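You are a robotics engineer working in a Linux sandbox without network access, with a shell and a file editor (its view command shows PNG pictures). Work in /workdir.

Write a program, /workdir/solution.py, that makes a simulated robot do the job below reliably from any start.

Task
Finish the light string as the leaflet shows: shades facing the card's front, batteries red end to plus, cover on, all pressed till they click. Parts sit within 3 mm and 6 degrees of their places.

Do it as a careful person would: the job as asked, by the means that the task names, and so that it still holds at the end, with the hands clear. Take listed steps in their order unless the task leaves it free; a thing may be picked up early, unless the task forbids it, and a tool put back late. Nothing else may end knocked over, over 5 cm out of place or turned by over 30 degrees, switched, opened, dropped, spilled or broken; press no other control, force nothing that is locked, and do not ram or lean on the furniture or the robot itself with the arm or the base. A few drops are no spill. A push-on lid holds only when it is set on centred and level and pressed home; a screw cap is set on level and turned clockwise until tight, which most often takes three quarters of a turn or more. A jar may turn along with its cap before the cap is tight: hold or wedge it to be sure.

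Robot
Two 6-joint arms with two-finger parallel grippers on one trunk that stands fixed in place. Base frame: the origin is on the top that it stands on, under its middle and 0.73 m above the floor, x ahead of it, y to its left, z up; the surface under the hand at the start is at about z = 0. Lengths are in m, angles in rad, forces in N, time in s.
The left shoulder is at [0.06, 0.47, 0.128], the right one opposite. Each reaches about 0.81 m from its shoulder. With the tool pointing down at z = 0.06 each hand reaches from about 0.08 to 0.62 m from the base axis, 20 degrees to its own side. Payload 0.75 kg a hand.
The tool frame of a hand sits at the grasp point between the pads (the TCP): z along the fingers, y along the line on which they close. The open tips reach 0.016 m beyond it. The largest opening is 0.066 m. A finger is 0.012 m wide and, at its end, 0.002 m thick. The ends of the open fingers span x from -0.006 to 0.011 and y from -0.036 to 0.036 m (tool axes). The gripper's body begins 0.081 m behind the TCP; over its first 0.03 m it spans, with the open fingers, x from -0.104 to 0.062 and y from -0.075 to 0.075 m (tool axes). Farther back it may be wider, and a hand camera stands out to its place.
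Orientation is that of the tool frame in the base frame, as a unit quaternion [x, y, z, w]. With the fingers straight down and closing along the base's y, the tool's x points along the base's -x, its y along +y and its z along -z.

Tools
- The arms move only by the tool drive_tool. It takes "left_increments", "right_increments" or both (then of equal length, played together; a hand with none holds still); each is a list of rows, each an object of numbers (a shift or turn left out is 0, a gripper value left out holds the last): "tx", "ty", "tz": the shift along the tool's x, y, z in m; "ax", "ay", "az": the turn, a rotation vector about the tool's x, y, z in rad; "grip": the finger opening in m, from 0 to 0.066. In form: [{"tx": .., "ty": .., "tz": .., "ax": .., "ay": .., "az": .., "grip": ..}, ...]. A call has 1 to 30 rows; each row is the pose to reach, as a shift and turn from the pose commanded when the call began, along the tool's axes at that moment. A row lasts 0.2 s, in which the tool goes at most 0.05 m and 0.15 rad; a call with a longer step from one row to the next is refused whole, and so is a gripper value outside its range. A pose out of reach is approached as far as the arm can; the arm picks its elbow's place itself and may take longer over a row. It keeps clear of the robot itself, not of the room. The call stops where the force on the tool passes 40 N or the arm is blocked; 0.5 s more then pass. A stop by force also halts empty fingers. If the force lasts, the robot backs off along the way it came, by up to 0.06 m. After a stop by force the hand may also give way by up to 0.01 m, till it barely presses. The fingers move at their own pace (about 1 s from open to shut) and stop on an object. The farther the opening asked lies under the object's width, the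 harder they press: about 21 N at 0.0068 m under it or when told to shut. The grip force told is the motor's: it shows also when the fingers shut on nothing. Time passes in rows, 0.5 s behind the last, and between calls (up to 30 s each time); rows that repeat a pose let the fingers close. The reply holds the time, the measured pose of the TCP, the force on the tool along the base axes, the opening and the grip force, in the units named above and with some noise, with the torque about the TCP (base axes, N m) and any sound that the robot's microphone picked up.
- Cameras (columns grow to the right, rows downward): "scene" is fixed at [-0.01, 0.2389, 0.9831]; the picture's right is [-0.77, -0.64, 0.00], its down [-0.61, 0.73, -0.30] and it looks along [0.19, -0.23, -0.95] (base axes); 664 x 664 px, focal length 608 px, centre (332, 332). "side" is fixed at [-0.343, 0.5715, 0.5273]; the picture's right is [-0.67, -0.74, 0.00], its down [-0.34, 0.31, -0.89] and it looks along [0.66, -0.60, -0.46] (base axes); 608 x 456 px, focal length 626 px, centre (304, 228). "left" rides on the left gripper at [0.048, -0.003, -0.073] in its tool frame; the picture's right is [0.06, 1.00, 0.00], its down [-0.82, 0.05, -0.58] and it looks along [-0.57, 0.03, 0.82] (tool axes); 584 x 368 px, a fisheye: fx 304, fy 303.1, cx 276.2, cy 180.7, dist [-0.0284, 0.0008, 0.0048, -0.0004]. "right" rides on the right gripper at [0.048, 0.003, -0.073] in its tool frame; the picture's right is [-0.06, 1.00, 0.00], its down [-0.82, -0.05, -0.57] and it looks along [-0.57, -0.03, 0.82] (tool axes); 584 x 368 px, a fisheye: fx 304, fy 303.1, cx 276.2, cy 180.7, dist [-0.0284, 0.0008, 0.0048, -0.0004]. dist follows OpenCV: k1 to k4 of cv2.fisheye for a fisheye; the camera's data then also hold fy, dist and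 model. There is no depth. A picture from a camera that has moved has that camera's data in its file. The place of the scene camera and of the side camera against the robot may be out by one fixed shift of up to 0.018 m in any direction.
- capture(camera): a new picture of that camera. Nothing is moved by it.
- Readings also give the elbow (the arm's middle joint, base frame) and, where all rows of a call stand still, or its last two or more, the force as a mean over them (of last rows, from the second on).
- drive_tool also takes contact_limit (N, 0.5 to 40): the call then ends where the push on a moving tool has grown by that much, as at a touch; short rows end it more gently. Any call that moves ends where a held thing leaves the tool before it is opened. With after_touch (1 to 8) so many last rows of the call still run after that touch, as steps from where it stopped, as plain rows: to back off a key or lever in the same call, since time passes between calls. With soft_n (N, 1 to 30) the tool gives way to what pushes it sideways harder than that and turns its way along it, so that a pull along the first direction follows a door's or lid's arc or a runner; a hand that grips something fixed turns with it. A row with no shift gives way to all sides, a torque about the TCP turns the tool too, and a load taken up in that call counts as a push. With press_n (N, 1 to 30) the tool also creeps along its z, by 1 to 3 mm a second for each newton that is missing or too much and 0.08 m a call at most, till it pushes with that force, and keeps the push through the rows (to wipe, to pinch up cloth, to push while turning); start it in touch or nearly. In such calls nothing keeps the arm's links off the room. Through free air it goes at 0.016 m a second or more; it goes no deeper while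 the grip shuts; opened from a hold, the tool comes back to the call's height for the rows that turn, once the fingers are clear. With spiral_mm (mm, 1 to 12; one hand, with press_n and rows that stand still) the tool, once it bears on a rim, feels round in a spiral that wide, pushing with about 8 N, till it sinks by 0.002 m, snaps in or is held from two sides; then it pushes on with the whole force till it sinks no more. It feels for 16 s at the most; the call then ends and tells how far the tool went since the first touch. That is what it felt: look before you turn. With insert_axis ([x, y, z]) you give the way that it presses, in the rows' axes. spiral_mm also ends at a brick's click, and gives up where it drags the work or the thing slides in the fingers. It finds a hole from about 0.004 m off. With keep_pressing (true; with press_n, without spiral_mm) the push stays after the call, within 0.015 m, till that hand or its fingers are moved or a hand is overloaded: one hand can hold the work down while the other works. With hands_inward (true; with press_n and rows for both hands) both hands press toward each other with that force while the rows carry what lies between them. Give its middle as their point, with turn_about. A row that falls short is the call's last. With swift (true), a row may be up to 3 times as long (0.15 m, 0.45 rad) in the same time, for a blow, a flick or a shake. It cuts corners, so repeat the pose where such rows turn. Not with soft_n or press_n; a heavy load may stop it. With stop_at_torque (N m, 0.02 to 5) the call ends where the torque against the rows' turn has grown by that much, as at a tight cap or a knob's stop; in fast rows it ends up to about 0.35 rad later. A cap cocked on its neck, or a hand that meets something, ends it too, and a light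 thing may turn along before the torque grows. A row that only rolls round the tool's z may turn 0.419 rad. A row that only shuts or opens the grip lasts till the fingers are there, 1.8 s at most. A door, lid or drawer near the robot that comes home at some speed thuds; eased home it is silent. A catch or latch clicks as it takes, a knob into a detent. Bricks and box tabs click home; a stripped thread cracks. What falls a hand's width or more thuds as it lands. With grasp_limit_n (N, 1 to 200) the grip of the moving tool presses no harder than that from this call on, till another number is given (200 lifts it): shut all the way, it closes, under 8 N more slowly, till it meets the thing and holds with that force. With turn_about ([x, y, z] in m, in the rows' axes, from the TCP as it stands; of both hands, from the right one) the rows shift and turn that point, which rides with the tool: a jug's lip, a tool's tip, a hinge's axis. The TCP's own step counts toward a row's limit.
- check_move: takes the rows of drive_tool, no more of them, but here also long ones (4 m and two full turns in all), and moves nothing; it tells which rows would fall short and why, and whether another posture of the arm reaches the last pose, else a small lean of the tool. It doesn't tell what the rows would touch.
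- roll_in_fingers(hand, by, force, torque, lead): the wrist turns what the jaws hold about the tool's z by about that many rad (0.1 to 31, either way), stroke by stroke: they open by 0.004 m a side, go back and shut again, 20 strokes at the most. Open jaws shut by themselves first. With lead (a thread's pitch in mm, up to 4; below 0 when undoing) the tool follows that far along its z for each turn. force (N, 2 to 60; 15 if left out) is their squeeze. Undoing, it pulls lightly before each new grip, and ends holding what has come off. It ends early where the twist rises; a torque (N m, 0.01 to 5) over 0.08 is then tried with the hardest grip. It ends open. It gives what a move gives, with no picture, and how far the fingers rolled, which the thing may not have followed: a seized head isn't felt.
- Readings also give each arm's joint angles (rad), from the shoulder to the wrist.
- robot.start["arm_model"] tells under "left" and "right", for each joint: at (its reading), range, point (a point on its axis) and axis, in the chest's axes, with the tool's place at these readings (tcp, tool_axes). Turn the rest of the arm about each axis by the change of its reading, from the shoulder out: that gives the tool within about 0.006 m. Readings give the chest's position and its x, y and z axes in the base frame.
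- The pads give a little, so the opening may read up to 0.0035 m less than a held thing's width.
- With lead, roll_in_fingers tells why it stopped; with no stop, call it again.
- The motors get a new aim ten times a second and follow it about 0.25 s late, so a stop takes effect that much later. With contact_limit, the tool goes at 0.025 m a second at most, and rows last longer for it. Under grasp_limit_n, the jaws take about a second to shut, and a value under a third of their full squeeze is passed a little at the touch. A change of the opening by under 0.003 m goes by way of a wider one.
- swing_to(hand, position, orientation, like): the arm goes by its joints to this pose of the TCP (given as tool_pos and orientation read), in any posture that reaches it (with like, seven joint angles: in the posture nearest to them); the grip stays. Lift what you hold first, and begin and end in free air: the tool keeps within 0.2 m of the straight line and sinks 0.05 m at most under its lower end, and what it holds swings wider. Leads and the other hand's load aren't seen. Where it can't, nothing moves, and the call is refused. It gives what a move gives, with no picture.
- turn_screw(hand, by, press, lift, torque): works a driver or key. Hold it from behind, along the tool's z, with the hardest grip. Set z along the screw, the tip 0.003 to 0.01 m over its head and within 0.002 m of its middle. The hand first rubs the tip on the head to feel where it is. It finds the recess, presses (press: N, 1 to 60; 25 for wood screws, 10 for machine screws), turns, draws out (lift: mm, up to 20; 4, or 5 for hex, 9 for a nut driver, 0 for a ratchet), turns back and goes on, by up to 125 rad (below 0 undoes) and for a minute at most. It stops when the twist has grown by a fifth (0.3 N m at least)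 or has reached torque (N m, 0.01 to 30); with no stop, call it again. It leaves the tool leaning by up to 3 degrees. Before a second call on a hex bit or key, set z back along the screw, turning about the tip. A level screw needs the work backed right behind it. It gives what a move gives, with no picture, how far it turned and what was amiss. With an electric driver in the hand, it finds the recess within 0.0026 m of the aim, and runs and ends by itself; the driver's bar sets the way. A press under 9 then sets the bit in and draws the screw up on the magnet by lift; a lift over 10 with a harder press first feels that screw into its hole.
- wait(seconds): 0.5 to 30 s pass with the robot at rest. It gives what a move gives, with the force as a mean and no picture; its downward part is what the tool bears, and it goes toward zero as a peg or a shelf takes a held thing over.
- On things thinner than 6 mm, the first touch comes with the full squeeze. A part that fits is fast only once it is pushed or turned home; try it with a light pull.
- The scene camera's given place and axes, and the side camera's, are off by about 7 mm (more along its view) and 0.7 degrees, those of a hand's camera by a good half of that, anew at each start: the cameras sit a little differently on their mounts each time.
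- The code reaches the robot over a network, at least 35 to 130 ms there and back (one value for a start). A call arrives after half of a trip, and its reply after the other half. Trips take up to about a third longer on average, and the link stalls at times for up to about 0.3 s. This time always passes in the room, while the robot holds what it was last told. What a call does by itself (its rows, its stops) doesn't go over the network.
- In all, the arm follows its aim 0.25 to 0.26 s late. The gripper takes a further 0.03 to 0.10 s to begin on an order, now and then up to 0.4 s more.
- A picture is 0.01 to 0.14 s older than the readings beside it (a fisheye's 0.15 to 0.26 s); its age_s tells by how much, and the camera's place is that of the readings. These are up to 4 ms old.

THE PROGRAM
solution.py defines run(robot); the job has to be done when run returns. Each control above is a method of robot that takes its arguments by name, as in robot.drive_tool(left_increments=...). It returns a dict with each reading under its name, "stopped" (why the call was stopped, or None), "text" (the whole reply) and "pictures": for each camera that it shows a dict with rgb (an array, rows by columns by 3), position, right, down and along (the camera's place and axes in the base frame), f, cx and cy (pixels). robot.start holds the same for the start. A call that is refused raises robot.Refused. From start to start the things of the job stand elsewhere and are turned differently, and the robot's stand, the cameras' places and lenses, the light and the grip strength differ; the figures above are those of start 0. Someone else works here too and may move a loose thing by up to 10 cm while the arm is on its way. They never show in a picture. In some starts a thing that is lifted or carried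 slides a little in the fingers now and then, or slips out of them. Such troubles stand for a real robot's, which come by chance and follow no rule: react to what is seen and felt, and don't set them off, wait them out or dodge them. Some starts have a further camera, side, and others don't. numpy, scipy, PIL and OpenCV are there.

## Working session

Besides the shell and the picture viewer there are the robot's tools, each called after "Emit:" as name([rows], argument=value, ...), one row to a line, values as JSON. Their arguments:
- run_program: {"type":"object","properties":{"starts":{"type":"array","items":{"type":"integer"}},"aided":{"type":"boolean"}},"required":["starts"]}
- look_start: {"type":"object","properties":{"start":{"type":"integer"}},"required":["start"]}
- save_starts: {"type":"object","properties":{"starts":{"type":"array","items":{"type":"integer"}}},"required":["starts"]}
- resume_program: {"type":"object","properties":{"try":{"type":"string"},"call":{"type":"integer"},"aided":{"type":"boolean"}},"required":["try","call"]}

Start 0 reads:
clock: 0.0
left_tool_pos: [0.3744, 0.2552, 0.2148]
left_orientation: [0.002, 1.0, 0.006, -0.009]
left_force: [0.0, -1.1, -0.7]
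left_moment: [0.0, 0.02, 0.0]
left_gripper_width: 0.0661
left_grasp_force: 0.1
left_joint angles: [0.6, 0.087, 0.0, 1.508, 0.0, 1.569, 0.595]
left_elbow: [0.1314, 0.4226, 0.422]
right_tool_pos: [0.3457, -0.0598, 0.2127]
right_orientation: [-0.005, 1.0, -0.01, -0.007]
right_force: [-0.5, 0.1, -0.1]
right_moment: [-0.01, 0.0, 0.03]
right_gripper_width: 0.0664
right_grasp_force: 0.1
right_joint angles: [0.962, 0.567, 0.0, 0.791, 0.002, 1.808, 0.953]
right_elbow: [0.1798, -0.2937, 0.3511]
chest position: [-0.0001, 0.0001, 0.1279]
chest axes: [[1.0, 0.0, 0.0], [0.0, 1.0, 0.0], [0.0, 0.0, 1.0]]
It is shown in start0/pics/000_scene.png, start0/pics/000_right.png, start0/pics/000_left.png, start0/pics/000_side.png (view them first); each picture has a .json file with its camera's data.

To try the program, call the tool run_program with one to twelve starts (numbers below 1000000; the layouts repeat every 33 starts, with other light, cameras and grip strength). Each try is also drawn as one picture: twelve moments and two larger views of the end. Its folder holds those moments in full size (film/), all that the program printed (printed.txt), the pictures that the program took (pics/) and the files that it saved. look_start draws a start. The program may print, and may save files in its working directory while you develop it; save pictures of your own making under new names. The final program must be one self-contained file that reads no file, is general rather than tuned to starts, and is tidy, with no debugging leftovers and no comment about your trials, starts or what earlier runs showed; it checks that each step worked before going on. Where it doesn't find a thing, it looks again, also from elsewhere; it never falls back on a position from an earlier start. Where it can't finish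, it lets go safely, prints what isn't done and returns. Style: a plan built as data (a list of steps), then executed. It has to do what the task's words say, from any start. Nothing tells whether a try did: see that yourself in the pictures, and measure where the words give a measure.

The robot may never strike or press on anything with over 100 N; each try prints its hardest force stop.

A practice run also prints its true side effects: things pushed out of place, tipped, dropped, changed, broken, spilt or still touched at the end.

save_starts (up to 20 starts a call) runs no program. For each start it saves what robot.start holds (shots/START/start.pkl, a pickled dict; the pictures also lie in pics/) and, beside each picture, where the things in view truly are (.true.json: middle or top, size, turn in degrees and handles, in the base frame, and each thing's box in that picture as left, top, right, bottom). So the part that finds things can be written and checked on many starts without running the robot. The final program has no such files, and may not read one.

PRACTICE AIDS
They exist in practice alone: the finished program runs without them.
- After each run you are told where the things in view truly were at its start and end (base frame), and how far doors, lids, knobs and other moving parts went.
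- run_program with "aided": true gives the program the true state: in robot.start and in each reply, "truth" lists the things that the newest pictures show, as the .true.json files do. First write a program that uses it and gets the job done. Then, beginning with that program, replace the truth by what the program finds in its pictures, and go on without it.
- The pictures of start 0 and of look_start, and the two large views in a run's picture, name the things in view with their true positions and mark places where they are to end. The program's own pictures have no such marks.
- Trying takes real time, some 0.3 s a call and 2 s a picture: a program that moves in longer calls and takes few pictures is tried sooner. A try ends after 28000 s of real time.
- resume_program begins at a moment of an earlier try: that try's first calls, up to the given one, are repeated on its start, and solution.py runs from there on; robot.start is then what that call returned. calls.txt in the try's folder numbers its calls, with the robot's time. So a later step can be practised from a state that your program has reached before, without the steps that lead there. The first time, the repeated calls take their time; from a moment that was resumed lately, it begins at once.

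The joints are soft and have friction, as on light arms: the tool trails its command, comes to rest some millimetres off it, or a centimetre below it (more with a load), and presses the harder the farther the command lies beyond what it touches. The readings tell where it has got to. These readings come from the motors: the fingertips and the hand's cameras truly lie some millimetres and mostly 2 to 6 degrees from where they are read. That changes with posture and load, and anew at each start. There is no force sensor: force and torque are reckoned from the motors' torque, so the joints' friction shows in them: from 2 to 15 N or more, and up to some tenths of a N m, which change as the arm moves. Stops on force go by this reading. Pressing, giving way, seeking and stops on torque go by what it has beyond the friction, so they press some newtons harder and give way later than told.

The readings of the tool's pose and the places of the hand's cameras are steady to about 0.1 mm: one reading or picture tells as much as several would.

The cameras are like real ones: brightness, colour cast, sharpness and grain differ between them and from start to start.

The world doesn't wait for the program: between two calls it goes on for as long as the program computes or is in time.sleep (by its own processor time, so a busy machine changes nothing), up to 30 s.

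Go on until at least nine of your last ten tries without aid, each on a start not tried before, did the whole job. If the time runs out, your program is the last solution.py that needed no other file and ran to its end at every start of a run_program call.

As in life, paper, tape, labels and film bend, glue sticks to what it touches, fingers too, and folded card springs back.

```bash
cd /workdir; ls -laR . | head -50; cat start0/pics/*.json; nproc; free -g; python3 -c "import cv2, scipy, numpy; print(cv2.__version__, scipy.__version__, numpy.__version__)"
```

```text
.:
total 16
drwxr-xr-x  4 agent agent 4096 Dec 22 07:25 .
drwxr-xr-x 22 root  root  4096 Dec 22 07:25 ..
drwxr-xr-x  2 agent agent 4096 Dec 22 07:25 pics
drwxr-xr-x  3 agent agent 4096 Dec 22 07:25 start0

./pics:
total 8
drwxr-xr-x 2 agent agent 4096 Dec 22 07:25 .
drwxr-xr-x 4 agent agent 4096 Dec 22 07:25 ..

./start0:
total 12
drwxr-xr-x 3 agent agent 4096 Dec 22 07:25 .
drwxr-xr-x 4 agent agent 4096 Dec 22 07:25 ..
drwxr-xr-x 2 agent agent 4096 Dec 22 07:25 pics

./start0/pics:
total 1452
drwxr-xr-x 2 agent agent   4096 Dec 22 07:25 .
drwxr-xr-x 3 agent agent   4096 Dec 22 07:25 ..
-rw-r--r-- 1 agent agent    275 Jan  1  1970 000_left.json
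-rw-r--r-- 1 agent agent 259000 Jan  1  1970 000_left.png
-rw-r--r-- 1 agent agent    277 Jan  1  1970 000_right.json
-rw-r--r-- 1 agent agent 264276 Jan  1  1970 000_right.png
-rw-r--r-- 1 agent agent    198 Jan  1  1970 000_scene.json
-rw-r--r-- 1 agent agent 551556 Jan  1  1970 000_scene.png
-rw-r--r-- 1 agent agent    196 Jan  1  1970 000_side.json
-rw-r--r-- 1 agent agent 376975 Jan  1  1970 000_side.png
{"position": [0.3275, 0.2513, 0.2893], "right": [-0.0556, 0.9984, 0.0138], "down": [0.8259, 0.0382, 0.5626], "along": [0.5612, 0.0426, -0.8266], "f": 304.0, "cx": 276.2, "cy": 180.7, "fy": 303.1, "dist": [-0.0284, 0.0008, 0.0048, -0.0004], "model": "fisheye", "age_s": 0.156}{"position": [0.2996, -0.0569, 0.2853], "right": [0.0512, 0.9985, -0.0199], "down": [0.8243, -0.031, 0.5654], "along": [0.5639, -0.0453, -0.8246], "f": 304.0, "cx": 276.2, "cy": 180.7, "fy": 303.1, "dist": [-0.0284, 0.0008, 0.0048, -0.0004], "model": "fisheye", "age_s": 0.227}{"position": [-0.01, 0.2389, 0.9831], "right": [-0.7671, -0.6416, 0.0], "down": [-0.6116, 0.7312, -0.3023], "along": [0.1939, -0.2319, -0.9532], "f": 607.7, "cx": 332.0, "cy": 332.0, "age_s": 0.077}{"position": [-0.343, 0.5715, 0.5273], "right": [-0.6726, -0.74, 0.0], "down": [-0.341, 0.3099, -0.8875], "along": [0.6568, -0.5969, -0.4608], "f": 626.4, "cx": 304.0, "cy": 228.0, "age_s": 0.061}2
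               total        used        free      shared  buff/cache   available
Mem:               3           0           3           0           0           3
Swap:              0           0           0
4.12.0 1.16.1 2.3.5
```

View /workdir/start0/pics/000_scene.png

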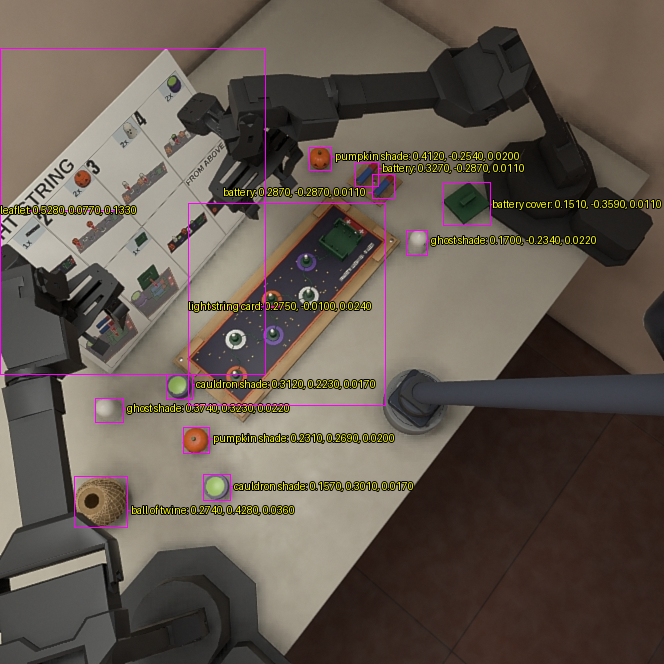

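View /workdir/start0/pics/000_right.png

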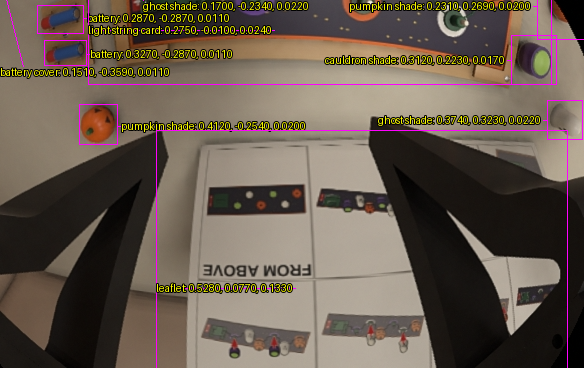

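View /workdir/start0/pics/000_left.png

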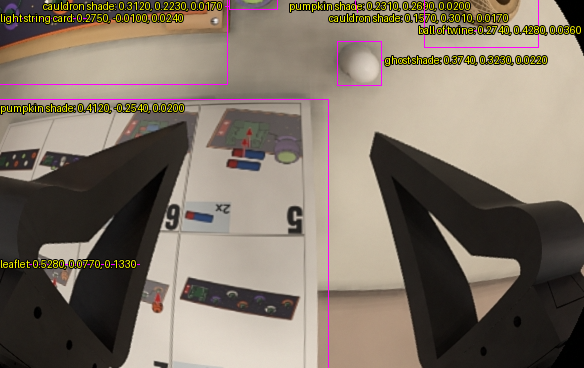

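View /workdir/start0/pics/000_side.png

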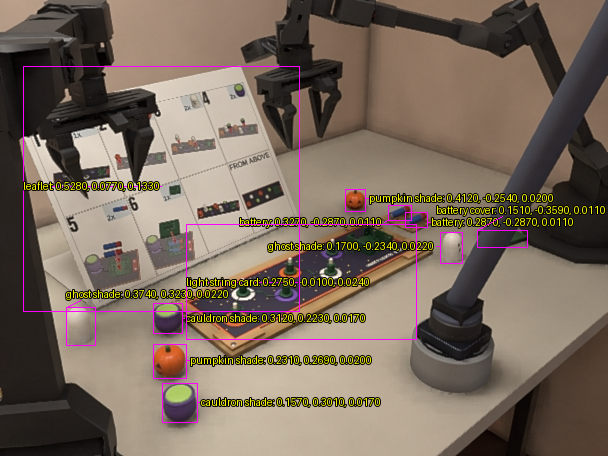

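Emit:
save_starts(starts=[0,1,2,3,4,5,6,7,8,9,10,11,12,13,14,15,16,17,18,19])

```text
shots/0: start.pkl, pics/000_scene.true.json, pics/000_right.true.json, pics/000_left.true.json, pics/000_side.true.json
shots/1: start.pkl, pics/000_scene.true.json, pics/000_right.true.json, pics/000_left.true.json, pics/000_side.true.json
shots/2: start.pkl, pics/000_scene.true.json, pics/000_right.true.json, pics/000_left.true.json, pics/000_side.true.json
shots/3: start.pkl, pics/000_scene.true.json, pics/000_right.true.json, pics/000_left.true.json, pics/000_side.true.json
shots/4: start.pkl, pics/000_scene.true.json, pics/000_right.true.json, pics/000_left.true.json, pics/000_side.true.json
shots/5: start.pkl, pics/000_scene.true.json, pics/000_right.true.json, pics/000_left.true.json, pics/000_side.true.json
shots/6: start.pkl, pics/000_scene.true.json, pics/000_right.true.json, pics/000_left.true.json, pics/000_side.true.json
shots/7: start.pkl, pics/000_scene.true.json, pics/000_right.true.json, pics/000_left.true.json, pics/000_side.true.json
shots/8: start.pkl, pics/000_scene.true.json, pics/000_right.true.json, pics/000_left.true.json, pics/000_side.true.json
shots/9: start.pkl, pics/000_scene.true.json, pics/000_right.true.json, pics/000_left.true.json, pics/000_side.true.json
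shots/10: start.pkl, pics/000_scene.true.json, pics/000_right.true.json, pics/000_left.true.json, pics/000_side.true.json
shots/11: start.pkl, pics/000_scene.true.json, pics/000_right.true.json, pics/000_left.true.json, pics/000_side.true.json
shots/12: start.pkl, pics/000_scene.true.json, pics/000_right.true.json, pics/000_left.true.json, pics/000_side.true.json
shots/13: start.pkl, pics/000_scene.true.json, pics/000_right.true.json, pics/000_left.true.json, pics/000_side.true.json
shots/14: start.pkl, pics/000_scene.true.json, pics/000_right.true.json, pics/000_left.true.json, pics/000_side.true.json
shots/15: start.pkl, pics/000_scene.true.json, pics/000_right.true.json, pics/000_left.true.json, pics/000_side.true.json
shots/16: start.pkl, pics/000_scene.true.json, pics/000_right.true.json, pics/000_left.true.json, pics/000_side.true.json
shots/17: start.pkl, pics/000_scene.true.json, pics/000_right.true.json, pics/000_left.true.json, pics/000_side.true.json
shots/18: start.pkl, pics/000_scene.true.json, pics/000_right.true.json, pics/000_left.true.json, pics/000_side.true.json
shots/19: start.pkl, pics/000_scene.true.json, pics/000_right.true.json, pics/000_left.true.json, pics/000_side.true.json
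```

Emit:
look_start(start=1)

```text
clock: 0.0
left_tool_pos: [0.3886, 0.364, 0.2794]
left_orientation: [0.0, 1.0, 0.003, -0.01]
left_force: [-0.4, -0.5, 0.0]
left_moment: [0.01, 0.0, -0.02]
left_gripper_width: 0.0661
left_grasp_force: 0.0
left_joint angles: [0.312, -0.019, 0.0, 1.422, -0.002, 1.759, 0.311]
left_elbow: [0.1111, 0.4533, 0.431]
right_tool_pos: [0.2878, 0.0081, 0.2112]
right_orientation: [-0.005, 1.0, -0.009, -0.004]
right_force: [0.8, 1.0, 0.3]
right_moment: [-0.08, 0.05, 0.02]
right_gripper_width: 0.0658
right_grasp_force: 0.1
right_joint angles: [1.126, 0.808, 0.0, 0.354, 0.002, 1.998, 1.115]
right_elbow: [0.1717, -0.2357, 0.293]
chest position: [0.0001, 0.0001, 0.128]
chest axes: [[1.0, 0.0004, 0.0], [-0.0004, 1.0, 0.0], [0.0, 0.0, 1.0]]
pictures: runs/002_start1/pics/000_scene.png, runs/002_start1/pics/000_right.png, runs/002_start1/pics/000_left.png, runs/002_start1/pics/000_side.png
```

Emit:
save_starts(starts=[20,21,22,23,24,25,26,27,28,29,30,31,32,33,34,35,36,37,38,39])

```text
shots/20: start.pkl, pics/000_scene.true.json, pics/000_right.true.json, pics/000_left.true.json, pics/000_side.true.json
shots/21: start.pkl, pics/000_scene.true.json, pics/000_right.true.json, pics/000_left.true.json, pics/000_side.true.json
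shots/22: start.pkl, pics/000_scene.true.json, pics/000_right.true.json, pics/000_left.true.json, pics/000_side.true.json
shots/23: start.pkl, pics/000_scene.true.json, pics/000_right.true.json, pics/000_left.true.json, pics/000_side.true.json
shots/24: start.pkl, pics/000_scene.true.json, pics/000_right.true.json, pics/000_left.true.json, pics/000_side.true.json
shots/25: start.pkl, pics/000_scene.true.json, pics/000_right.true.json, pics/000_left.true.json, pics/000_side.true.json
shots/26: start.pkl, pics/000_scene.true.json, pics/000_right.true.json, pics/000_left.true.json, pics/000_side.true.json
shots/27: start.pkl, pics/000_scene.true.json, pics/000_right.true.json, pics/000_left.true.json, pics/000_side.true.json
shots/28: start.pkl, pics/000_scene.true.json, pics/000_right.true.json, pics/000_left.true.json, pics/000_side.true.json
shots/29: start.pkl, pics/000_scene.true.json, pics/000_right.true.json, pics/000_left.true.json, pics/000_side.true.json
shots/30: start.pkl, pics/000_scene.true.json, pics/000_right.true.json, pics/000_left.true.json, pics/000_side.true.json
shots/31: start.pkl, pics/000_scene.true.json, pics/000_right.true.json, pics/000_left.true.json, pics/000_side.true.json
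shots/32: start.pkl, pics/000_scene.true.json, pics/000_right.true.json, pics/000_left.true.json, pics/000_side.true.json
shots/33: start.pkl, pics/000_scene.true.json, pics/000_right.true.json, pics/000_left.true.json, pics/000_side.true.json
shots/34: start.pkl, pics/000_scene.true.json, pics/000_right.true.json, pics/000_left.true.json, pics/000_side.true.json
shots/35: start.pkl, pics/000_scene.true.json, pics/000_right.true.json, pics/000_left.true.json, pics/000_side.true.json
shots/36: start.pkl, pics/000_scene.true.json, pics/000_right.true.json, pics/000_left.true.json, pics/000_side.true.json
shots/37: start.pkl, pics/000_scene.true.json, pics/000_right.true.json, pics/000_left.true.json, pics/000_side.true.json
shots/38: start.pkl, pics/000_scene.true.json, pics/000_right.true.json, pics/000_left.true.json, pics/000_side.true.json
shots/39: start.pkl, pics/000_scene.true.json, pics/000_right.true.json, pics/000_left.true.json, pics/000_side.true.json
```

```bash
cd /workdir; cat shots/0/pics/000_scene.true.json; echo; python3 -c "
import pickle
d=pickle.load(open('shots/0/start.pkl','rb'))
for k,v in d.items():
    if k=='pictures':
        for c,p in v.items(): print(c,{kk:(vv.shape if kk=='rgb' else vv) for kk,vv in p.items()})
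    else: print(k,repr(v))
"; ls shots/*/pics | head -30
```

```text
{"time_s": 0.0, "things": [{"name": "pumpkin shade", "centre": [0.231, 0.269, 0.02], "size": [0.04, 0.04, 0.039], "yaw": 175.0, "tilt": 0, "foot_top_z": [0.0, 0.039], "box": [183, 427, 209, 453]}, {"name": "ghost shade", "centre": [0.17, -0.234, 0.022], "size": [0.036, 0.036, 0.044], "yaw": -85.0, "tilt": 0, "foot_top_z": [0.0, 0.044], "box": [406, 230, 427, 255]}, {"name": "cauldron shade", "centre": [0.157, 0.301, 0.017], "size": [0.038, 0.038, 0.033], "yaw": -120.0, "tilt": 0, "foot_top_z": [0.0, 0.033], "box": [203, 474, 230, 500]}, {"name": "pumpkin shade", "centre": [0.412, -0.254, 0.02], "size": [0.04, 0.04, 0.039], "yaw": -137.0, "tilt": 0, "foot_top_z": [0.0, 0.039], "box": [309, 147, 331, 170]}, {"name": "ghost shade", "centre": [0.374, 0.323, 0.022], "size": [0.036, 0.036, 0.044], "yaw": 52.0, "tilt": 0, "foot_top_z": [0.0, 0.044], "box": [95, 398, 123, 422]}, {"name": "cauldron shade", "centre": [0.312, 0.223, 0.017], "size": [0.038, 0.038, 0.033], "yaw": -76.0, "tilt": 0, "foot_top_z": [0.0, 0.033], "box": [166, 374, 192, 399]}, {"name": "battery", "centre": [0.287, -0.287, 0.011], "size": [0.05, 0.014, 0.014], "yaw": -90.0, "tilt": 11, "foot_top_z": [0.003, 0.019], "box": [372, 174, 394, 198]}, {"name": "battery", "centre": [0.327, -0.287, 0.011], "size": [0.05, 0.014, 0.014], "yaw": -90.0, "tilt": 11, "foot_top_z": [0.003, 0.019], "box": [355, 162, 378, 186]}, {"name": "battery cover", "centre": [0.151, -0.359, 0.011], "size": [0.063, 0.059, 0.021], "yaw": -103.0, "tilt": 0, "foot_top_z": [0.0, 0.021], "box": [443, 182, 490, 225]}, {"name": "light string card", "centre": [0.275, -0.01, 0.024], "size": [0.38, 0.12, 0.029], "yaw": -90.0, "tilt": 0, "foot_top_z": [0.009, 0.038], "box": [188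, 203, 385, 405]}, {"name": "leaflet", "centre": [0.528, 0.077, 0.133], "size": [0.42, 0.193, 0.265], "yaw": -86.0, "tilt": 0, "foot_top_z": [0.0, 0.265], "box": [0, 48, 265, 374]}, {"name": "ball of twine", "centre": [0.274, 0.428, 0.036], "size": [0.074, 0.074, 0.072], "yaw": -111.0, "tilt": 0, "foot_top_z": [0.0, 0.072], "box": [74, 476, 127, 527]}]}
stopped None
text 'clock: 0.0\nleft_tool_pos: [0.3744, 0.2552, 0.2148]\nleft_orientation: [0.002, 1.0, 0.006, -0.009]\nleft_force: [0.0, -1.1, -0.7]\nleft_moment: [0.0, 0.02, 0.0]\nleft_gripper_width: 0.0661\nleft_grasp_force: 0.1\nleft_joint angles: [0.6, 0.087, 0.0, 1.508, 0.0, 1.569, 0.595]\nleft_elbow: [0.1314, 0.4226, 0.422]\nright_tool_pos: [0.3457, -0.0598, 0.2127]\nright_orientation: [-0.005, 1.0, -0.01, -0.007]\nright_force: [-0.5, 0.1, -0.1]\nright_moment: [-0.01, 0.0, 0.03]\nright_gripper_width: 0.0664\nright_grasp_force: 0.1\nright_joint angles: [0.962, 0.567, 0.0, 0.791, 0.002, 1.808, 0.953]\nright_elbow: [0.1798, -0.2937, 0.3511]\nchest position: [-0.0001, 0.0001, 0.1279]\nchest axes: [[1.0, 0.0, 0.0], [0.0, 1.0, 0.0], [0.0, 0.0, 1.0]]'
clock 0.0
left_tool_pos [0.3744, 0.2552, 0.2148]
left_orientation [0.002, 1.0, 0.006, -0.009]
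left_force [0.0, -1.1, -0.7]
left_moment [0.0, 0.02, 0.0]
left_gripper_width 0.0661
left_grasp_force 0.1
left_joint angles [0.6, 0.087, 0.0, 1.508, 0.0, 1.569, 0.595]
left_elbow [0.1314, 0.4226, 0.422]
right_tool_pos [0.3457, -0.0598, 0.2127]
right_orientation [-0.005, 1.0, -0.01, -0.007]
right_force [-0.5, 0.1, -0.1]
right_moment [-0.01, 0.0, 0.03]
right_gripper_width 0.0664
right_grasp_force 0.1
right_joint angles [0.962, 0.567, 0.0, 0.791, 0.002, 1.808, 0.953]
right_elbow [0.1798, -0.2937, 0.3511]
chest position [-0.0001, 0.0001, 0.1279]
chest axes [[1.0, 0.0, 0.0], [0.0, 1.0, 0.0], [0.0, 0.0, 1.0]]
scene {'position': array([-0.01  ,  0.2389,  0.9831]), 'right': array([-0.7671, -0.6416,  0.    ]), 'down': array([-0.6116,  0.7312, -0.3023]), 'along': array([ 0.1939, -0.2319, -0.9532]), 'f': 607.7, 'cx': 332.0, 'cy': 332.0, 'age_s': 0.077, 'rgb': (664, 664, 3)}
right {'position': array([ 0.2996, -0.0569,  0.2853]), 'right': array([ 0.0512,  0.9985, -0.0199]), 'down': array([ 0.8243, -0.031 ,  0.5654]), 'along': array([ 0.5639, -0.0453, -0.8246]), 'f': 304.0, 'cx': 276.2, 'cy': 180.7, 'fy': 303.1, 'dist': array([-0.0284,  0.0008,  0.0048, -0.0004]), 'model': 'fisheye', 'age_s': 0.227, 'rgb': (368, 584, 3)}
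left {'position': array([0.3275, 0.2513, 0.2893]), 'right': array([-0.0556,  0.9984,  0.0138]), 'down': array([0.8259, 0.0382, 0.5626]), 'along': array([ 0.5612,  0.0426, -0.8266]), 'f': 304.0, 'cx': 276.2, 'cy': 180.7, 'fy': 303.1, 'dist': array([-0.0284,  0.0008,  0.0048, -0.0004]), 'model': 'fisheye', 'age_s': 0.156, 'rgb': (368, 584, 3)}
side {'position': array([-0.343 ,  0.5715,  0.5273]), 'right': array([-0.6726, -0.74  ,  0.    ]), 'down': array([-0.341 ,  0.3099, -0.8875]), 'along': array([ 0.6568, -0.5969, -0.4608]), 'f': 626.4, 'cx': 304.0, 'cy': 228.0, 'age_s': 0.061, 'rgb': (456, 608, 3)}
arm_model {'left': {'at': [0.5997, 0.08657, 0.0, 1.50884, -0.00035, 1.56835, 0.59446], 'range': [[-3.05433, 3.05433], [-1.81514, 1.22173], [0.0, 0.0], [0.03491, 3.10669], [-3.05433, 3.05433], [-1.8326, 2.19911], [-3.05433, 3.05433]], 'point': [[0.06, 0.47, -0.048], [0.06, 0.47, 0.0], [0.06, 0.47, 0.0], [0.1304, 0.4219, 0.2938], [0.2954, 0.309, 0.2889], [0.3779, 0.2526, 0.2864], [0.3761, 0.2539, 0.1817]], 'axis': [[0.0, 0.0, -1.0], [0.5644, 0.8255, 0.0], [0.0, 0.0, 0.0], [0.5644, 0.8255, 0.0], [-0.8252, 0.5643, 0.0245], [0.5644, 0.8255, 0.0004], [0.018, -0.0128, 0.9998]], 'slides': [False, False, False, False, False, False, False], 'tcp': [0.3744, 0.2551, 0.0867], 'tool_axes': [[-0.9998, 0.0043, 0.0172], [0.0046, 0.9999, 0.0127], [-0.0172, 0.0128, -0.9998]]}, 'right': {'at': [0.96185, 0.56758, 0.0, 0.79046, 0.00122, 1.80781, 0.95295], 'range': [[-3.05433, 3.05433], [-1.81514, 1.22173], [0.0, 0.0], [0.03491, 3.10669], [-3.05433, 3.05433], [-1.8326, 2.19911], [-3.05433, 3.05433]], 'point': [[0.06, -0.47, -0.048], [0.06, -0.47, 0.0], [0.06, -0.47, 0.0], [0.181, -0.2965, 0.221], [0.2928, -0.1362, 0.2632], [0.3488, -0.056, 0.2843], [0.3472, -0.058, 0.1796]], 'axis': [[0.0, 0.0, 1.0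], [-0.8202, 0.5721, 0.0], [0.0, 0.0, 0.0], [-0.8202, 0.5721, 0.0], [0.5592, 0.8017, 0.211], [-0.8204, 0.5719, 0.0012], [-0.0149, -0.0193, -0.9997]], 'slides': [False, False, False, False, False, False, False], 'tcp': [0.3459, -0.0598, 0.0846], 'tool_axes': [[-0.9999, -0.0082, 0.0142], [-0.0085, 0.9998, -0.0191], [-0.0141, -0.0193, -0.9997]]}}
shots/0/pics:
000_left.json
000_left.png
000_left.true.json
000_right.json
000_right.png
000_right.true.json
000_scene.json
000_scene.png
000_scene.true.json
000_side.json
000_side.png
000_side.true.json

shots/1/pics:
000_left.json
000_left.png
000_left.true.json
000_right.json
000_right.png
000_right.true.json
000_scene.json
000_scene.png
000_scene.true.json
000_side.json
000_side.png
000_side.true.json

shots/10/pics:
000_left.json
```

```bash
cd /workdir; mkdir -p tmp; cat > tmp/sheet.py <<'E'
import pickle, numpy as np, cv2, sys
cam=sys.argv[1]; ids=[int(a) for a in sys.argv[3:]]
ims=[]
for i in ids:
    d=pickle.load(open(f'shots/{i}/start.pkl','rb'))
    im=d['pictures'][cam]['rgb'].copy()
    im=cv2.resize(im,(664,int(664*im.shape[0]/im.shape[1]))) if cam=='scene' else im
    cv2.putText(im,str(i),(5,25),0,1,(255,255,0),2)
    ims.append(im)
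h=max(i.shape[0] for i in ims);w=max(i.shape[1] for i in ims)
n=3;r=(len(ims)+n-1)//n
S=np.zeros((r*h,n*w,3),np.uint8)
for k,im in enumerate(ims): S[k//n*h:k//n*h+im.shape[0],k%n*w:k%n*w+im.shape[1]]=im
cv2.imwrite(sys.argv[2],S[...,::-1])
E
python3 tmp/sheet.py scene tmp/a.png 0 1 2 3 4 5; python3 tmp/sheet.py side tmp/b.png 0 1 2 3 4 5 6 7 8
python3 - <<'E'
import json,pickle
for i in range(40):
    t=json.load(open(f'shots/{i}/pics/000_scene.true.json'))['things']
    d=pickle.load(open(f'shots/{i}/start.pkl','rb'))
    p=d['pictures']['scene']
    print(i,p['rgb'].shape,p['position'],p['along'],p['f'],list(d['pictures']), d['left_tool_pos'],d['right_tool_pos'])
    if i<34:
      print('    ', '; '.join(f"{x['name'][:9]} {x['centre'][0]:.3f},{x['centre'][1]:.3f} {x['yaw']:.0f}" for x in t))
E
```

```text
0 (664, 664, 3) [-0.01    0.2389  0.9831] [ 0.1939 -0.2319 -0.9532] 607.7 ['scene', 'right', 'left', 'side'] [0.3744, 0.2552, 0.2148] [0.3457, -0.0598, 0.2127]
     pumpkin s 0.231,0.269 175; ghost sha 0.170,-0.234 -85; cauldron  0.157,0.301 -120; pumpkin s 0.412,-0.254 -137; ghost sha 0.374,0.323 52; cauldron  0.312,0.223 -76; battery 0.287,-0.287 -90; battery 0.327,-0.287 -90; battery c 0.151,-0.359 -103; light str 0.275,-0.010 -90; leaflet 0.528,0.077 -86; ball of t 0.274,0.428 -111
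1 (664, 664, 3) [0.4382 0.024  1.024 ] [-0.3006  0.0407 -0.9529] 664.3 ['scene', 'right', 'left', 'side'] [0.3886, 0.364, 0.2794] [0.2878, 0.0081, 0.2112]
     pumpkin s 0.146,0.265 -43; ghost sha 0.210,-0.197 -134; cauldron  0.177,0.360 -145; pumpkin s 0.307,-0.327 -57; ghost sha 0.319,0.349 9; cauldron  0.413,0.227 30; battery 0.287,-0.237 -90; battery 0.327,-0.237 -90; battery c 0.177,-0.312 -90; light str 0.275,0.040 -90; leaflet 0.541,-0.091 -97; ball of t 0.248,0.487 -96
2 (664, 664, 3) [-0.1319 -0.1696  0.9907] [ 0.3896  0.1818 -0.9028] 725.2 ['scene', 'right', 'left', 'side'] [0.311, 0.1685, 0.2634] [0.3328, -0.1129, 0.2137]
     pumpkin s 0.109,0.184 -67; ghost sha 0.177,-0.170 -92; cauldron  0.144,0.299 -124; pumpkin s 0.385,-0.305 -139; ghost sha 0.347,0.280 -68; cauldron  0.409,0.266 -99; battery 0.287,-0.287 -90; battery 0.326,-0.282 -90; battery c 0.170,-0.382 -90; light str 0.275,-0.010 -90; leaflet 0.607,-0.002 -89; ball of t 0.296,0.409 -95
3 (664, 664, 3) [-0.304  -0.1838  1.3322] [ 0.3723  0.076  -0.925 ] 803.6 ['scene', 'right', 'left', 'side'] [0.3446, 0.0775, 0.2466] [0.3961, -0.4714, 0.2405]
     pumpkin s 0.112,0.116 -97; ghost sha 0.177,-0.238 -6; cauldron  0.171,0.228 -170; pumpkin s 0.209,-0.311 18; ghost sha 0.305,0.278 -62; cauldron  0.235,0.251 -60; battery 0.287,-0.287 -90; battery 0.327,-0.287 -90; battery c 0.197,-0.444 -177; leaflet 0.520,0.019 -94; light str 0.275,-0.010 -90; ball of t 0.204,0.410 -80
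4 (664, 664, 3) [-0.0366  0.2402  0.987 ] [ 0.1904 -0.1962 -0.9619] 607.5 ['scene', 'right', 'left', 'side'] [0.3239, 0.2654, 0.282] [0.2874, 0.0028, 0.2124]
     pumpkin s 0.131,0.246 102; ghost sha 0.164,-0.095 -54; cauldron  0.167,0.359 -86; pumpkin s 0.406,-0.252 -149; ghost sha 0.297,0.364 -29; cauldron  0.259,0.297 -124; battery 0.287,-0.237 -90; battery 0.327,-0.247 -81; battery c 0.118,-0.323 -95; light str 0.275,0.040 -90; leaflet 0.526,0.113 -88; ball of t 0.236,0.464 -104
5 (664, 664, 3) [ 0.015  -0.1074  1.0365] [ 0.1613  0.1375 -0.9773] 608.8 ['scene', 'right', 'left', 'side'] [0.3512, 0.226, 0.2151] [0.3353, -0.1057, 0.2132]
     pumpkin s 0.146,0.177 -90; ghost sha 0.124,-0.207 -134; cauldron  0.231,0.328 -74; pumpkin s 0.447,-0.287 -142; ghost sha 0.208,0.245 -59; cauldron  0.302,0.230 -69; battery 0.287,-0.287 -90; battery 0.327,-0.287 -90; battery c 0.085,-0.317 -53; leaflet 0.503,0.121 -94; light str 0.275,-0.010 -90; ball of t 0.247,0.445 -91
6 (664, 664, 3) [-0.2056  0.0425  1.0545] [ 0.296  -0.0236 -0.9549] 694.1 ['scene', 'right', 'left', 'side'] [0.2862, 0.2087, 0.2893] [0.2874, -0.0054, 0.2122]
     pumpkin s 0.084,0.264 -118; ghost sha 0.144,-0.247 -105; cauldron  0.150,0.317 -91; pumpkin s 0.389,-0.387 -117; ghost sha 0.229,0.338 -44; cauldron  0.285,0.254 -92; battery 0.237,-0.287 -90; battery 0.276,-0.289 -90; battery c 0.045,-0.289 -51; light str 0.225,-0.010 -90; leaflet 0.464,0.069 -87; ball of t 0.225,0.420 -91
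7 (664, 664, 3) [-0.0871 -0.2229  1.0543] [ 0.3574  0.2004 -0.9122] 625.5 ['scene', 'right', 'left', 'side'] [0.3377, 0.1021, 0.2137] [0.3022, -0.1833, 0.2707]
     pumpkin s 0.165,0.131 -65; ghost sha 0.142,-0.257 -99; cauldron  0.166,0.250 -73; pumpkin s 0.435,-0.432 -94; ghost sha 0.385,0.312 15; cauldron  0.325,0.226 -109; battery 0.287,-0.337 -90; battery 0.327,-0.337 -90; battery c 0.192,-0.399 -79; light str 0.275,-0.060 -90; leaflet 0.538,-0.161 -104; ball of t 0.283,0.385 -100
8 (664, 664, 3) [-0.049   0.06    1.0477] [ 0.1797 -0.0219 -0.9835] 710.5 ['scene', 'right', 'left', 'side'] [0.3256, 0.2631, 0.2478] [0.3461, -0.0608, 0.2127]
     pumpkin s 0.177,0.235 -78; ghost sha 0.239,-0.321 -99; cauldron  0.150,0.330 -73; pumpkin s 0.280,-0.392 -147; ghost sha 0.306,0.329 -84; cauldron  0.310,0.234 -112; battery 0.287,-0.287 -90; battery 0.327,-0.287 -90; battery c 0.120,-0.322 -76; leaflet 0.476,-0.054 -96; light str 0.275,-0.010 -90; ball of t 0.227,0.410 -97
9 (664, 664, 3) [-0.084   0.2353  1.004 ] [ 0.1921 -0.1711 -0.9663] 681.0 ['scene', 'right', 'left', 'side'] [0.2701, 0.2296, 0.318] [0.3504, -0.0359, 0.2127]
     pumpkin s 0.035,0.214 -66; ghost sha 0.123,-0.214 -166; cauldron  0.071,0.297 -58; pumpkin s 0.311,-0.341 -91; ghost sha 0.188,0.366 -71; cauldron  0.230,0.307 -85; battery 0.237,-0.237 -90; battery 0.278,-0.233 -89; battery c 0.134,-0.328 32; light str 0.225,0.040 -90; leaflet 0.549,0.083 -84; ball of t 0.215,0.473 -80
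10 (664, 664, 3) [-0.1172 -0.0244  0.9997] [ 2.736e-01 -3.000e-04 -9.618e-01] 703.2 ['scene', 'right', 'left', 'side'] [0.3238, 0.1392, 0.214] [0.3338, -0.1112, 0.2139]
     pumpkin s 0.105,0.201 -35; ghost sha 0.217,-0.259 -27; cauldron  0.177,0.223 -117; pumpkin s 0.233,-0.399 -102; ghost sha 0.325,0.233 -48; cauldron  0.414,0.190 -61; battery 0.287,-0.287 -90; battery 0.327,-0.287 -90; battery c 0.133,-0.266 -60; leaflet 0.478,-0.091 -99; light str 0.275,-0.010 -90; ball of t 0.234,0.445 -99
11 (664, 664, 3) [-0.034  -0.0031  1.0088] [ 0.1997  0.0057 -0.9798] 582.0 ['scene', 'right', 'left', 'side'] [0.277, 0.2208, 0.3223] [0.3375, -0.0973, 0.2134]
     pumpkin s 0.145,0.152 -63; ghost sha 0.214,-0.263 37; cauldron  0.209,0.356 158; pumpkin s 0.462,-0.238 154; ghost sha 0.381,0.318 -83; cauldron  0.177,0.251 -87; battery 0.287,-0.287 -90; battery 0.327,-0.287 -90; battery c 0.121,-0.264 -109; light str 0.275,-0.010 -90; leaflet 0.499,0.042 -75; ball of t 0.236,0.447 -92
12 (664, 664, 3) [-0.1106 -0.0672  1.1286] [ 0.2756  0.0547 -0.9597] 526.2 ['scene', 'right', 'left', 'side'] [0.402, 0.4003, 0.2568] [0.3956, -0.4685, 0.2502]
     pumpkin s 0.047,0.198 -69; ghost sha 0.038,-0.175 172; cauldron  0.297,0.294 -97; pumpkin s 0.206,-0.352 -101; ghost sha 0.191,0.412 45; cauldron  0.350,0.224 -74; battery 0.237,-0.237 -90; battery 0.277,-0.237 -90; battery c 0.110,-0.336 -102; ball of t 0.208,0.502 -110; leaflet 0.508,0.091 -90
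13 (664, 664, 3) [0.4437 0.007  1.3512] [-0.1913 -0.0645 -0.9794] 847.6 ['scene', 'right', 'left', 'side'] [0.2722, 0.0975, 0.2746] [0.3144, -0.1607, 0.215]
     pumpkin s 0.126,0.092 -89; ghost sha 0.218,-0.327 -140; cauldron  0.222,0.233 -63; pumpkin s 0.289,-0.462 -113; ghost sha 0.332,0.227 -36; cauldron  0.400,0.184 -102; battery 0.287,-0.337 -90; battery 0.329,-0.342 -89; battery c 0.118,-0.345 -176; light str 0.275,-0.060 -90; leaflet 0.531,-0.199 -91; ball of t 0.230,0.400 -84
14 (664, 664, 3) [-0.1135 -0.2684  1.0265] [ 0.3586  0.1742 -0.9171] 581.9 ['scene', 'right', 'left', 'side'] [0.3204, 0.1481, 0.2146] [0.3945, -0.4716, 0.2078]
     pumpkin s 0.104,0.152 -50; ghost sha 0.192,-0.246 -148; cauldron  0.204,0.349 -104; pumpkin s 0.371,-0.403 23; ghost sha 0.365,0.250 172; cauldron  0.230,0.256 -106; battery 0.287,-0.287 -90; battery 0.327,-0.287 -90; battery c 0.233,-0.408 -59; light str 0.275,-0.010 -90; leaflet 0.539,-0.102 -84; ball of t 0.207,0.444 -95
15 (664, 664, 3) [-0.1536  0.1232  1.0832] [ 0.2961 -0.0456 -0.9541] 558.5 ['scene', 'right', 'left', 'side'] [0.3429, 0.3304, 0.3102] [0.3948, -0.4701, 0.2023]
     pumpkin s 0.031,0.274 153; ghost sha 0.056,-0.142 -145; cauldron  0.140,0.344 129; pumpkin s 0.332,-0.295 -94; ghost sha 0.273,0.317 -92; cauldron  0.121,0.209 -85; battery 0.236,-0.238 -91; battery 0.277,-0.237 -90; battery c 0.076,-0.250 -110; leaflet 0.436,0.110 -88; ball of t 0.227,0.506 -93; light str 0.225,0.040 -90
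16 (664, 664, 3) [ 0.0772 -0.0397  1.0622] [ 0.128   0.0886 -0.9878] 594.1 ['scene', 'right', 'left', 'side'] [0.3032, 0.3227, 0.2479] [0.3507, -0.0282, 0.2128]
     pumpkin s 0.115,0.281 -105; ghost sha 0.174,-0.202 -79; cauldron  0.223,0.364 -98; pumpkin s 0.419,-0.332 -111; ghost sha 0.306,0.354 -98; cauldron  0.213,0.288 76; battery 0.287,-0.237 -90; battery 0.327,-0.237 -90; battery c 0.170,-0.353 -51; light str 0.275,0.040 -90; ball of t 0.257,0.488 -81; leaflet 0.603,0.024 -86
17 (664, 664, 3) [-0.0226 -0.0961  1.031 ] [ 0.2895  0.0605 -0.9553] 611.8 ['scene', 'right', 'left', 'side'] [0.3426, 0.081, 0.2131] [0.2947, -0.1961, 0.279]
     pumpkin s 0.141,0.183 -108; ghost sha 0.115,-0.183 -46; cauldron  0.231,0.178 -80; pumpkin s 0.325,-0.429 -83; ghost sha 0.377,0.278 -59; cauldron  0.164,0.097 -57; battery 0.287,-0.337 -90; battery 0.327,-0.337 -90; battery c 0.205,-0.459 -51; light str 0.275,-0.060 -90; leaflet 0.593,0.011 -97; ball of t 0.210,0.404 -72
18 (664, 664, 3) [-0.0502 -0.287   1.0837] [ 0.2806  0.2216 -0.9339] 577.2 ['scene', 'right', 'left', 'side'] [0.3273, 0.3136, 0.237] [0.3953, -0.4688, 0.2291]
     pumpkin s 0.038,0.256 50; ghost sha 0.075,-0.151 -145; cauldron  0.166,0.286 -89; pumpkin s 0.356,-0.324 71; ghost sha 0.270,0.360 -39; cauldron  0.234,0.276 -114; battery 0.237,-0.237 -90; battery 0.277,-0.237 -90; battery c 0.120,-0.309 -85; ball of t 0.210,0.502 -76; leaflet 0.473,0.107 -76; light str 0.225,0.040 -90
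19 (664, 664, 3) [-0.0775  0.1547  1.0821] [ 0.2103 -0.0802 -0.9743] 645.7 ['scene', 'right', 'left', 'side'] [0.3479, 0.3313, 0.2929] [0.2873, -0.0025, 0.2128]
     pumpkin s 0.084,0.206 -105; ghost sha 0.102,-0.169 -90; cauldron  0.144,0.356 -81; pumpkin s 0.346,-0.357 -127; ghost sha 0.224,0.404 -67; cauldron  0.339,0.275 -78; battery 0.237,-0.237 -90; battery 0.277,-0.237 -90; battery c 0.094,-0.342 -27; light str 0.225,0.040 -90; leaflet 0.490,0.036 -86; ball of t 0.232,0.534 -88
20 (664, 664, 3) [0.0516 0.1739 1.4464] [ 0.0635 -0.1044 -0.9925] 891.4 ['scene', 'right', 'left', 'side'] [0.3548, 0.3096, 0.2377] [0.3506, -0.0349, 0.2155]
     pumpkin s 0.060,0.234 -87; ghost sha 0.057,-0.176 -105; cauldron  0.141,0.334 -117; pumpkin s 0.321,-0.348 -151; ghost sha 0.241,0.406 -64; cauldron  0.261,0.304 -88; battery 0.237,-0.237 -90; battery 0.277,-0.237 -90; battery c 0.155,-0.336 -83; leaflet 0.473,0.151 -85; light str 0.225,0.040 -90; ball of t 0.217,0.496 -121
21 (664, 664, 3) [0.0064 0.0787 1.11  ] [ 0.1508 -0.0507 -0.9873] 702.0 ['scene', 'right', 'left', 'side'] [0.294, 0.1973, 0.299] [0.3315, -0.1199, 0.2406]
     pumpkin s 0.156,0.225 -71; ghost sha 0.068,-0.182 -35; cauldron  0.195,0.312 -121; pumpkin s 0.402,-0.440 135; ghost sha 0.288,0.347 -77; cauldron  0.230,0.235 -87; battery 0.287,-0.287 -90; battery 0.327,-0.287 -90; battery c 0.224,-0.436 -146; light str 0.275,-0.010 -90; leaflet 0.507,0.098 -105; ball of t 0.218,0.450 -81
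22 (664, 664, 3) [0.0403 0.2928 1.0184] [ 0.1856 -0.1848 -0.9651] 561.3 ['scene', 'right', 'left', 'side'] [0.4221, 0.4077, 0.2562] [0.3509, -0.0262, 0.212]
     pumpkin s 0.125,0.313 42; ghost sha 0.119,-0.175 -86; cauldron  0.221,0.278 -87; pumpkin s 0.287,-0.308 -118; ghost sha 0.401,0.354 -29; cauldron  0.384,0.277 -120; battery 0.287,-0.237 -90; battery 0.329,-0.233 -92; battery c 0.137,-0.317 -145; light str 0.275,0.040 -90; leaflet 0.559,-0.029 -96; ball of t 0.285,0.502 -75
23 (664, 664, 3) [-0.0693  0.0104  1.033 ] [ 0.2838  0.0856 -0.9551] 631.5 ['scene', 'right', 'left', 'side'] [0.3518, 0.3358, 0.2752] [0.2871, -0.0111, 0.2126]
     pumpkin s 0.115,0.240 -52; ghost sha 0.143,-0.199 -96; cauldron  0.201,0.286 -122; pumpkin s 0.409,-0.275 111; ghost sha 0.310,0.399 -34; cauldron  0.328,0.280 20; battery 0.285,-0.231 -87; battery 0.327,-0.237 -90; battery c 0.209,-0.329 -57; light str 0.275,0.040 -90; leaflet 0.541,0.028 -94; ball of t 0.270,0.499 -98
24 (664, 664, 3) [0.0447 0.0844 1.0274] [ 0.127  -0.1319 -0.9831] 553.5 ['scene', 'right', 'left', 'side'] [0.3614, 0.2101, 0.215] [0.3427, -0.0766, 0.2126]
     pumpkin s 0.125,0.248 -47; ghost sha 0.159,-0.284 28; cauldron  0.162,0.326 -90; pumpkin s 0.259,-0.383 -145; ghost sha 0.340,0.247 -57; cauldron  0.232,0.237 -10; battery 0.284,-0.296 -85; battery 0.327,-0.287 -90; battery c 0.174,-0.372 -74; light str 0.275,-0.010 -90; leaflet 0.563,-0.141 -77; ball of t 0.251,0.439 -127
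25 (664, 664, 3) [-0.097   0.1259  1.0398] [ 0.2303 -0.0457 -0.9721] 672.3 ['scene', 'right', 'left', 'side'] [0.2936, 0.2988, 0.3173] [0.2849, -0.0374, 0.2584]
     pumpkin s 0.120,0.279 -58; ghost sha 0.094,-0.162 160; cauldron  0.147,0.347 -78; pumpkin s 0.420,-0.290 -118; ghost sha 0.343,0.412 -79; cauldron  0.264,0.294 -116; battery 0.287,-0.237 -90; battery 0.327,-0.237 -90; battery c 0.153,-0.335 -139; light str 0.275,0.040 -90; leaflet 0.524,0.071 -92; ball of t 0.279,0.502 -95
26 (664, 664, 3) [0.1309 0.0242 1.1076] [ 0.0318 -0.0171 -0.9993] 651.1 ['scene', 'right', 'left', 'side'] [0.3623, 0.2086, 0.2145] [0.323, -0.139, 0.2147]
     pumpkin s 0.174,0.155 -91; ghost sha 0.108,-0.190 -89; cauldron  0.165,0.315 -63; pumpkin s 0.383,-0.244 -137; ghost sha 0.392,0.263 88; cauldron  0.182,0.230 -104; battery 0.287,-0.287 -90; battery 0.327,-0.287 -90; battery c 0.195,-0.402 -76; light str 0.275,-0.010 -90; leaflet 0.581,0.127 -102; ball of t 0.225,0.445 -81
27 (664, 664, 3) [-0.1269 -0.1361  1.0123] [ 0.2804  0.2379 -0.9299] 578.0 ['scene', 'right', 'left', 'side'] [0.3864, 0.2609, 0.2151] [0.348, -0.0499, 0.2124]
     pumpkin s 0.099,0.209 -92; ghost sha 0.131,-0.128 -135; cauldron  0.166,0.372 -126; pumpkin s 0.231,-0.266 -168; ghost sha 0.275,0.300 143; cauldron  0.385,0.275 -105; battery 0.287,-0.246 -87; battery 0.327,-0.237 -90; battery c 0.117,-0.319 -99; light str 0.275,0.040 -90; leaflet 0.568,-0.025 -104; ball of t 0.271,0.479 -110
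28 (664, 664, 3) [-0.1531  0.028   0.9858] [ 0.3491 -0.056  -0.9354] 586.7 ['scene', 'right', 'left', 'side'] [0.2941, 0.1967, 0.263] [0.3363, -0.1001, 0.2133]
     pumpkin s 0.095,0.216 41; ghost sha 0.137,-0.212 -91; cauldron  0.151,0.292 -122; pumpkin s 0.278,-0.412 -102; ghost sha 0.241,0.325 -35; cauldron  0.367,0.241 -137; battery 0.287,-0.287 -90; battery 0.327,-0.287 -90; battery c 0.196,-0.385 -92; leaflet 0.522,-0.137 -71; light str 0.275,-0.010 -90; ball of t 0.290,0.426 -84
29 (664, 664, 3) [-0.0966 -0.1221  1.0065] [ 0.2854  0.2071 -0.9358] 641.0 ['scene', 'right', 'left', 'side'] [0.2922, 0.2009, 0.3102] [0.3317, -0.118, 0.2138]
     pumpkin s 0.159,0.231 -69; ghost sha 0.154,-0.228 -135; cauldron  0.197,0.300 -79; pumpkin s 0.272,-0.387 -90; ghost sha 0.256,0.293 -77; cauldron  0.319,0.248 -87; battery 0.287,-0.287 -90; battery 0.329,-0.296 -88; battery c 0.105,-0.331 -92; light str 0.275,-0.010 -90; leaflet 0.534,0.079 -100; ball of t 0.212,0.409 -108
30 (664, 664, 3) [0.2666 0.0116 1.0493] [-0.0976 -0.0053 -0.9952] 657.4 ['scene', 'right', 'left', 'side'] [0.2996, 0.1891, 0.2576] [0.2816, -0.0607, 0.2699]
     pumpkin s 0.173,0.252 -10; ghost sha 0.135,-0.188 -85; cauldron  0.161,0.321 -74; pumpkin s 0.428,-0.294 -113; ghost sha 0.378,0.233 -44; cauldron  0.274,0.263 -92; battery 0.287,-0.294 -88; battery 0.327,-0.287 -90; battery c 0.103,-0.307 -37; light str 0.275,-0.010 -90; leaflet 0.540,-0.025 -89; ball of t 0.213,0.409 -73
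31 (664, 664, 3) [-0.0521  0.0402  1.1351] [ 0.1709  0.0608 -0.9834] 417.6 ['scene', 'right', 'left', 'side'] [0.3266, 0.4655, 0.2633] [0.3947, -0.4704, 0.2023]
     pumpkin s 0.067,0.222 -47; ghost sha 0.092,-0.122 38; cauldron  0.072,0.309 -156; pumpkin s 0.147,-0.363 -106; ghost sha 0.205,0.339 -76; cauldron  0.344,0.290 -66; battery 0.237,-0.237 -90; battery 0.280,-0.241 -90; battery c 0.098,-0.213 -96; ball of t 0.237,0.476 -71; leaflet 0.511,0.114 -96
32 (664, 664, 3) [-0.0364  0.1025  1.0235] [ 0.1859 -0.0668 -0.9803] 686.9 ['scene', 'right', 'left', 'side'] [0.3603, 0.2111, 0.2148] [0.2839, -0.0437, 0.2492]
     pumpkin s 0.149,0.258 37; ghost sha 0.153,-0.147 -89; cauldron  0.205,0.328 -91; pumpkin s 0.342,-0.355 -109; ghost sha 0.307,0.300 -26; cauldron  0.407,0.262 -88; battery 0.287,-0.287 -90; battery 0.327,-0.287 -90; battery c 0.117,-0.349 146; light str 0.275,-0.010 -90; ball of t 0.257,0.421 -111; leaflet 0.601,0.040 -97
33 (664, 664, 3) [-0.0538  0.1321  0.9996] [ 0.2072 -0.1276 -0.9699] 660.2 ['scene', 'right', 'left', 'side'] [0.2858, 0.2097, 0.306] [0.3473, -0.0518, 0.2127]
     pumpkin s 0.231,0.269 175; ghost sha 0.170,-0.234 -85; cauldron  0.157,0.301 -120; pumpkin s 0.412,-0.254 -137; ghost sha 0.374,0.323 52; cauldron  0.312,0.223 -76; battery 0.287,-0.287 -90; battery 0.327,-0.287 -90; battery c 0.151,-0.359 -103; light str 0.275,-0.010 -90; leaflet 0.528,0.077 -86; ball of t 0.274,0.428 -111
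34 (664, 664, 3) [0.0169 0.0091 1.0482] [ 0.1669  0.0896 -0.9819] 583.5 ['scene', 'right', 'left', 'side'] [0.306, 0.2868, 0.317] [0.2843, -0.0414, 0.2573]
35 (664, 664, 3) [-0.1985  0.0773  1.3418] [ 0.2966 -0.0661 -0.9527] 912.2 ['scene', 'right', 'left', 'side'] [0.3196, 0.1502, 0.2143] [0.3205, -0.145, 0.2144]
36 (664, 664, 3) [-0.2541 -0.0403  1.3502] [ 0.3111 -0.0149 -0.9503] 880.2 ['scene', 'right', 'left', 'side'] [0.3297, 0.1263, 0.2141] [0.3947, -0.4714, 0.2076]
37 (664, 664, 3) [0.0618 0.1152 1.0291] [ 0.1008 -0.0224 -0.9947] 588.9 ['scene', 'right', 'left', 'side'] [0.3418, 0.3379, 0.2882] [0.2867, -0.013, 0.2125]
38 (664, 664, 3) [-0.1071 -0.0703  1.0065] [ 0.269   0.1373 -0.9533] 669.1 ['scene', 'right', 'left', 'side'] [0.3031, 0.1823, 0.2608] [0.3326, -0.1151, 0.2133]
39 (664, 664, 3) [ 0.1959 -0.0033  1.1146] [-0.0935  0.0053 -0.9956] 705.8 ['scene', 'right', 'left', 'side'] [0.2838, 0.2123, 0.3071] [0.2871, -0.012, 0.2126]
```

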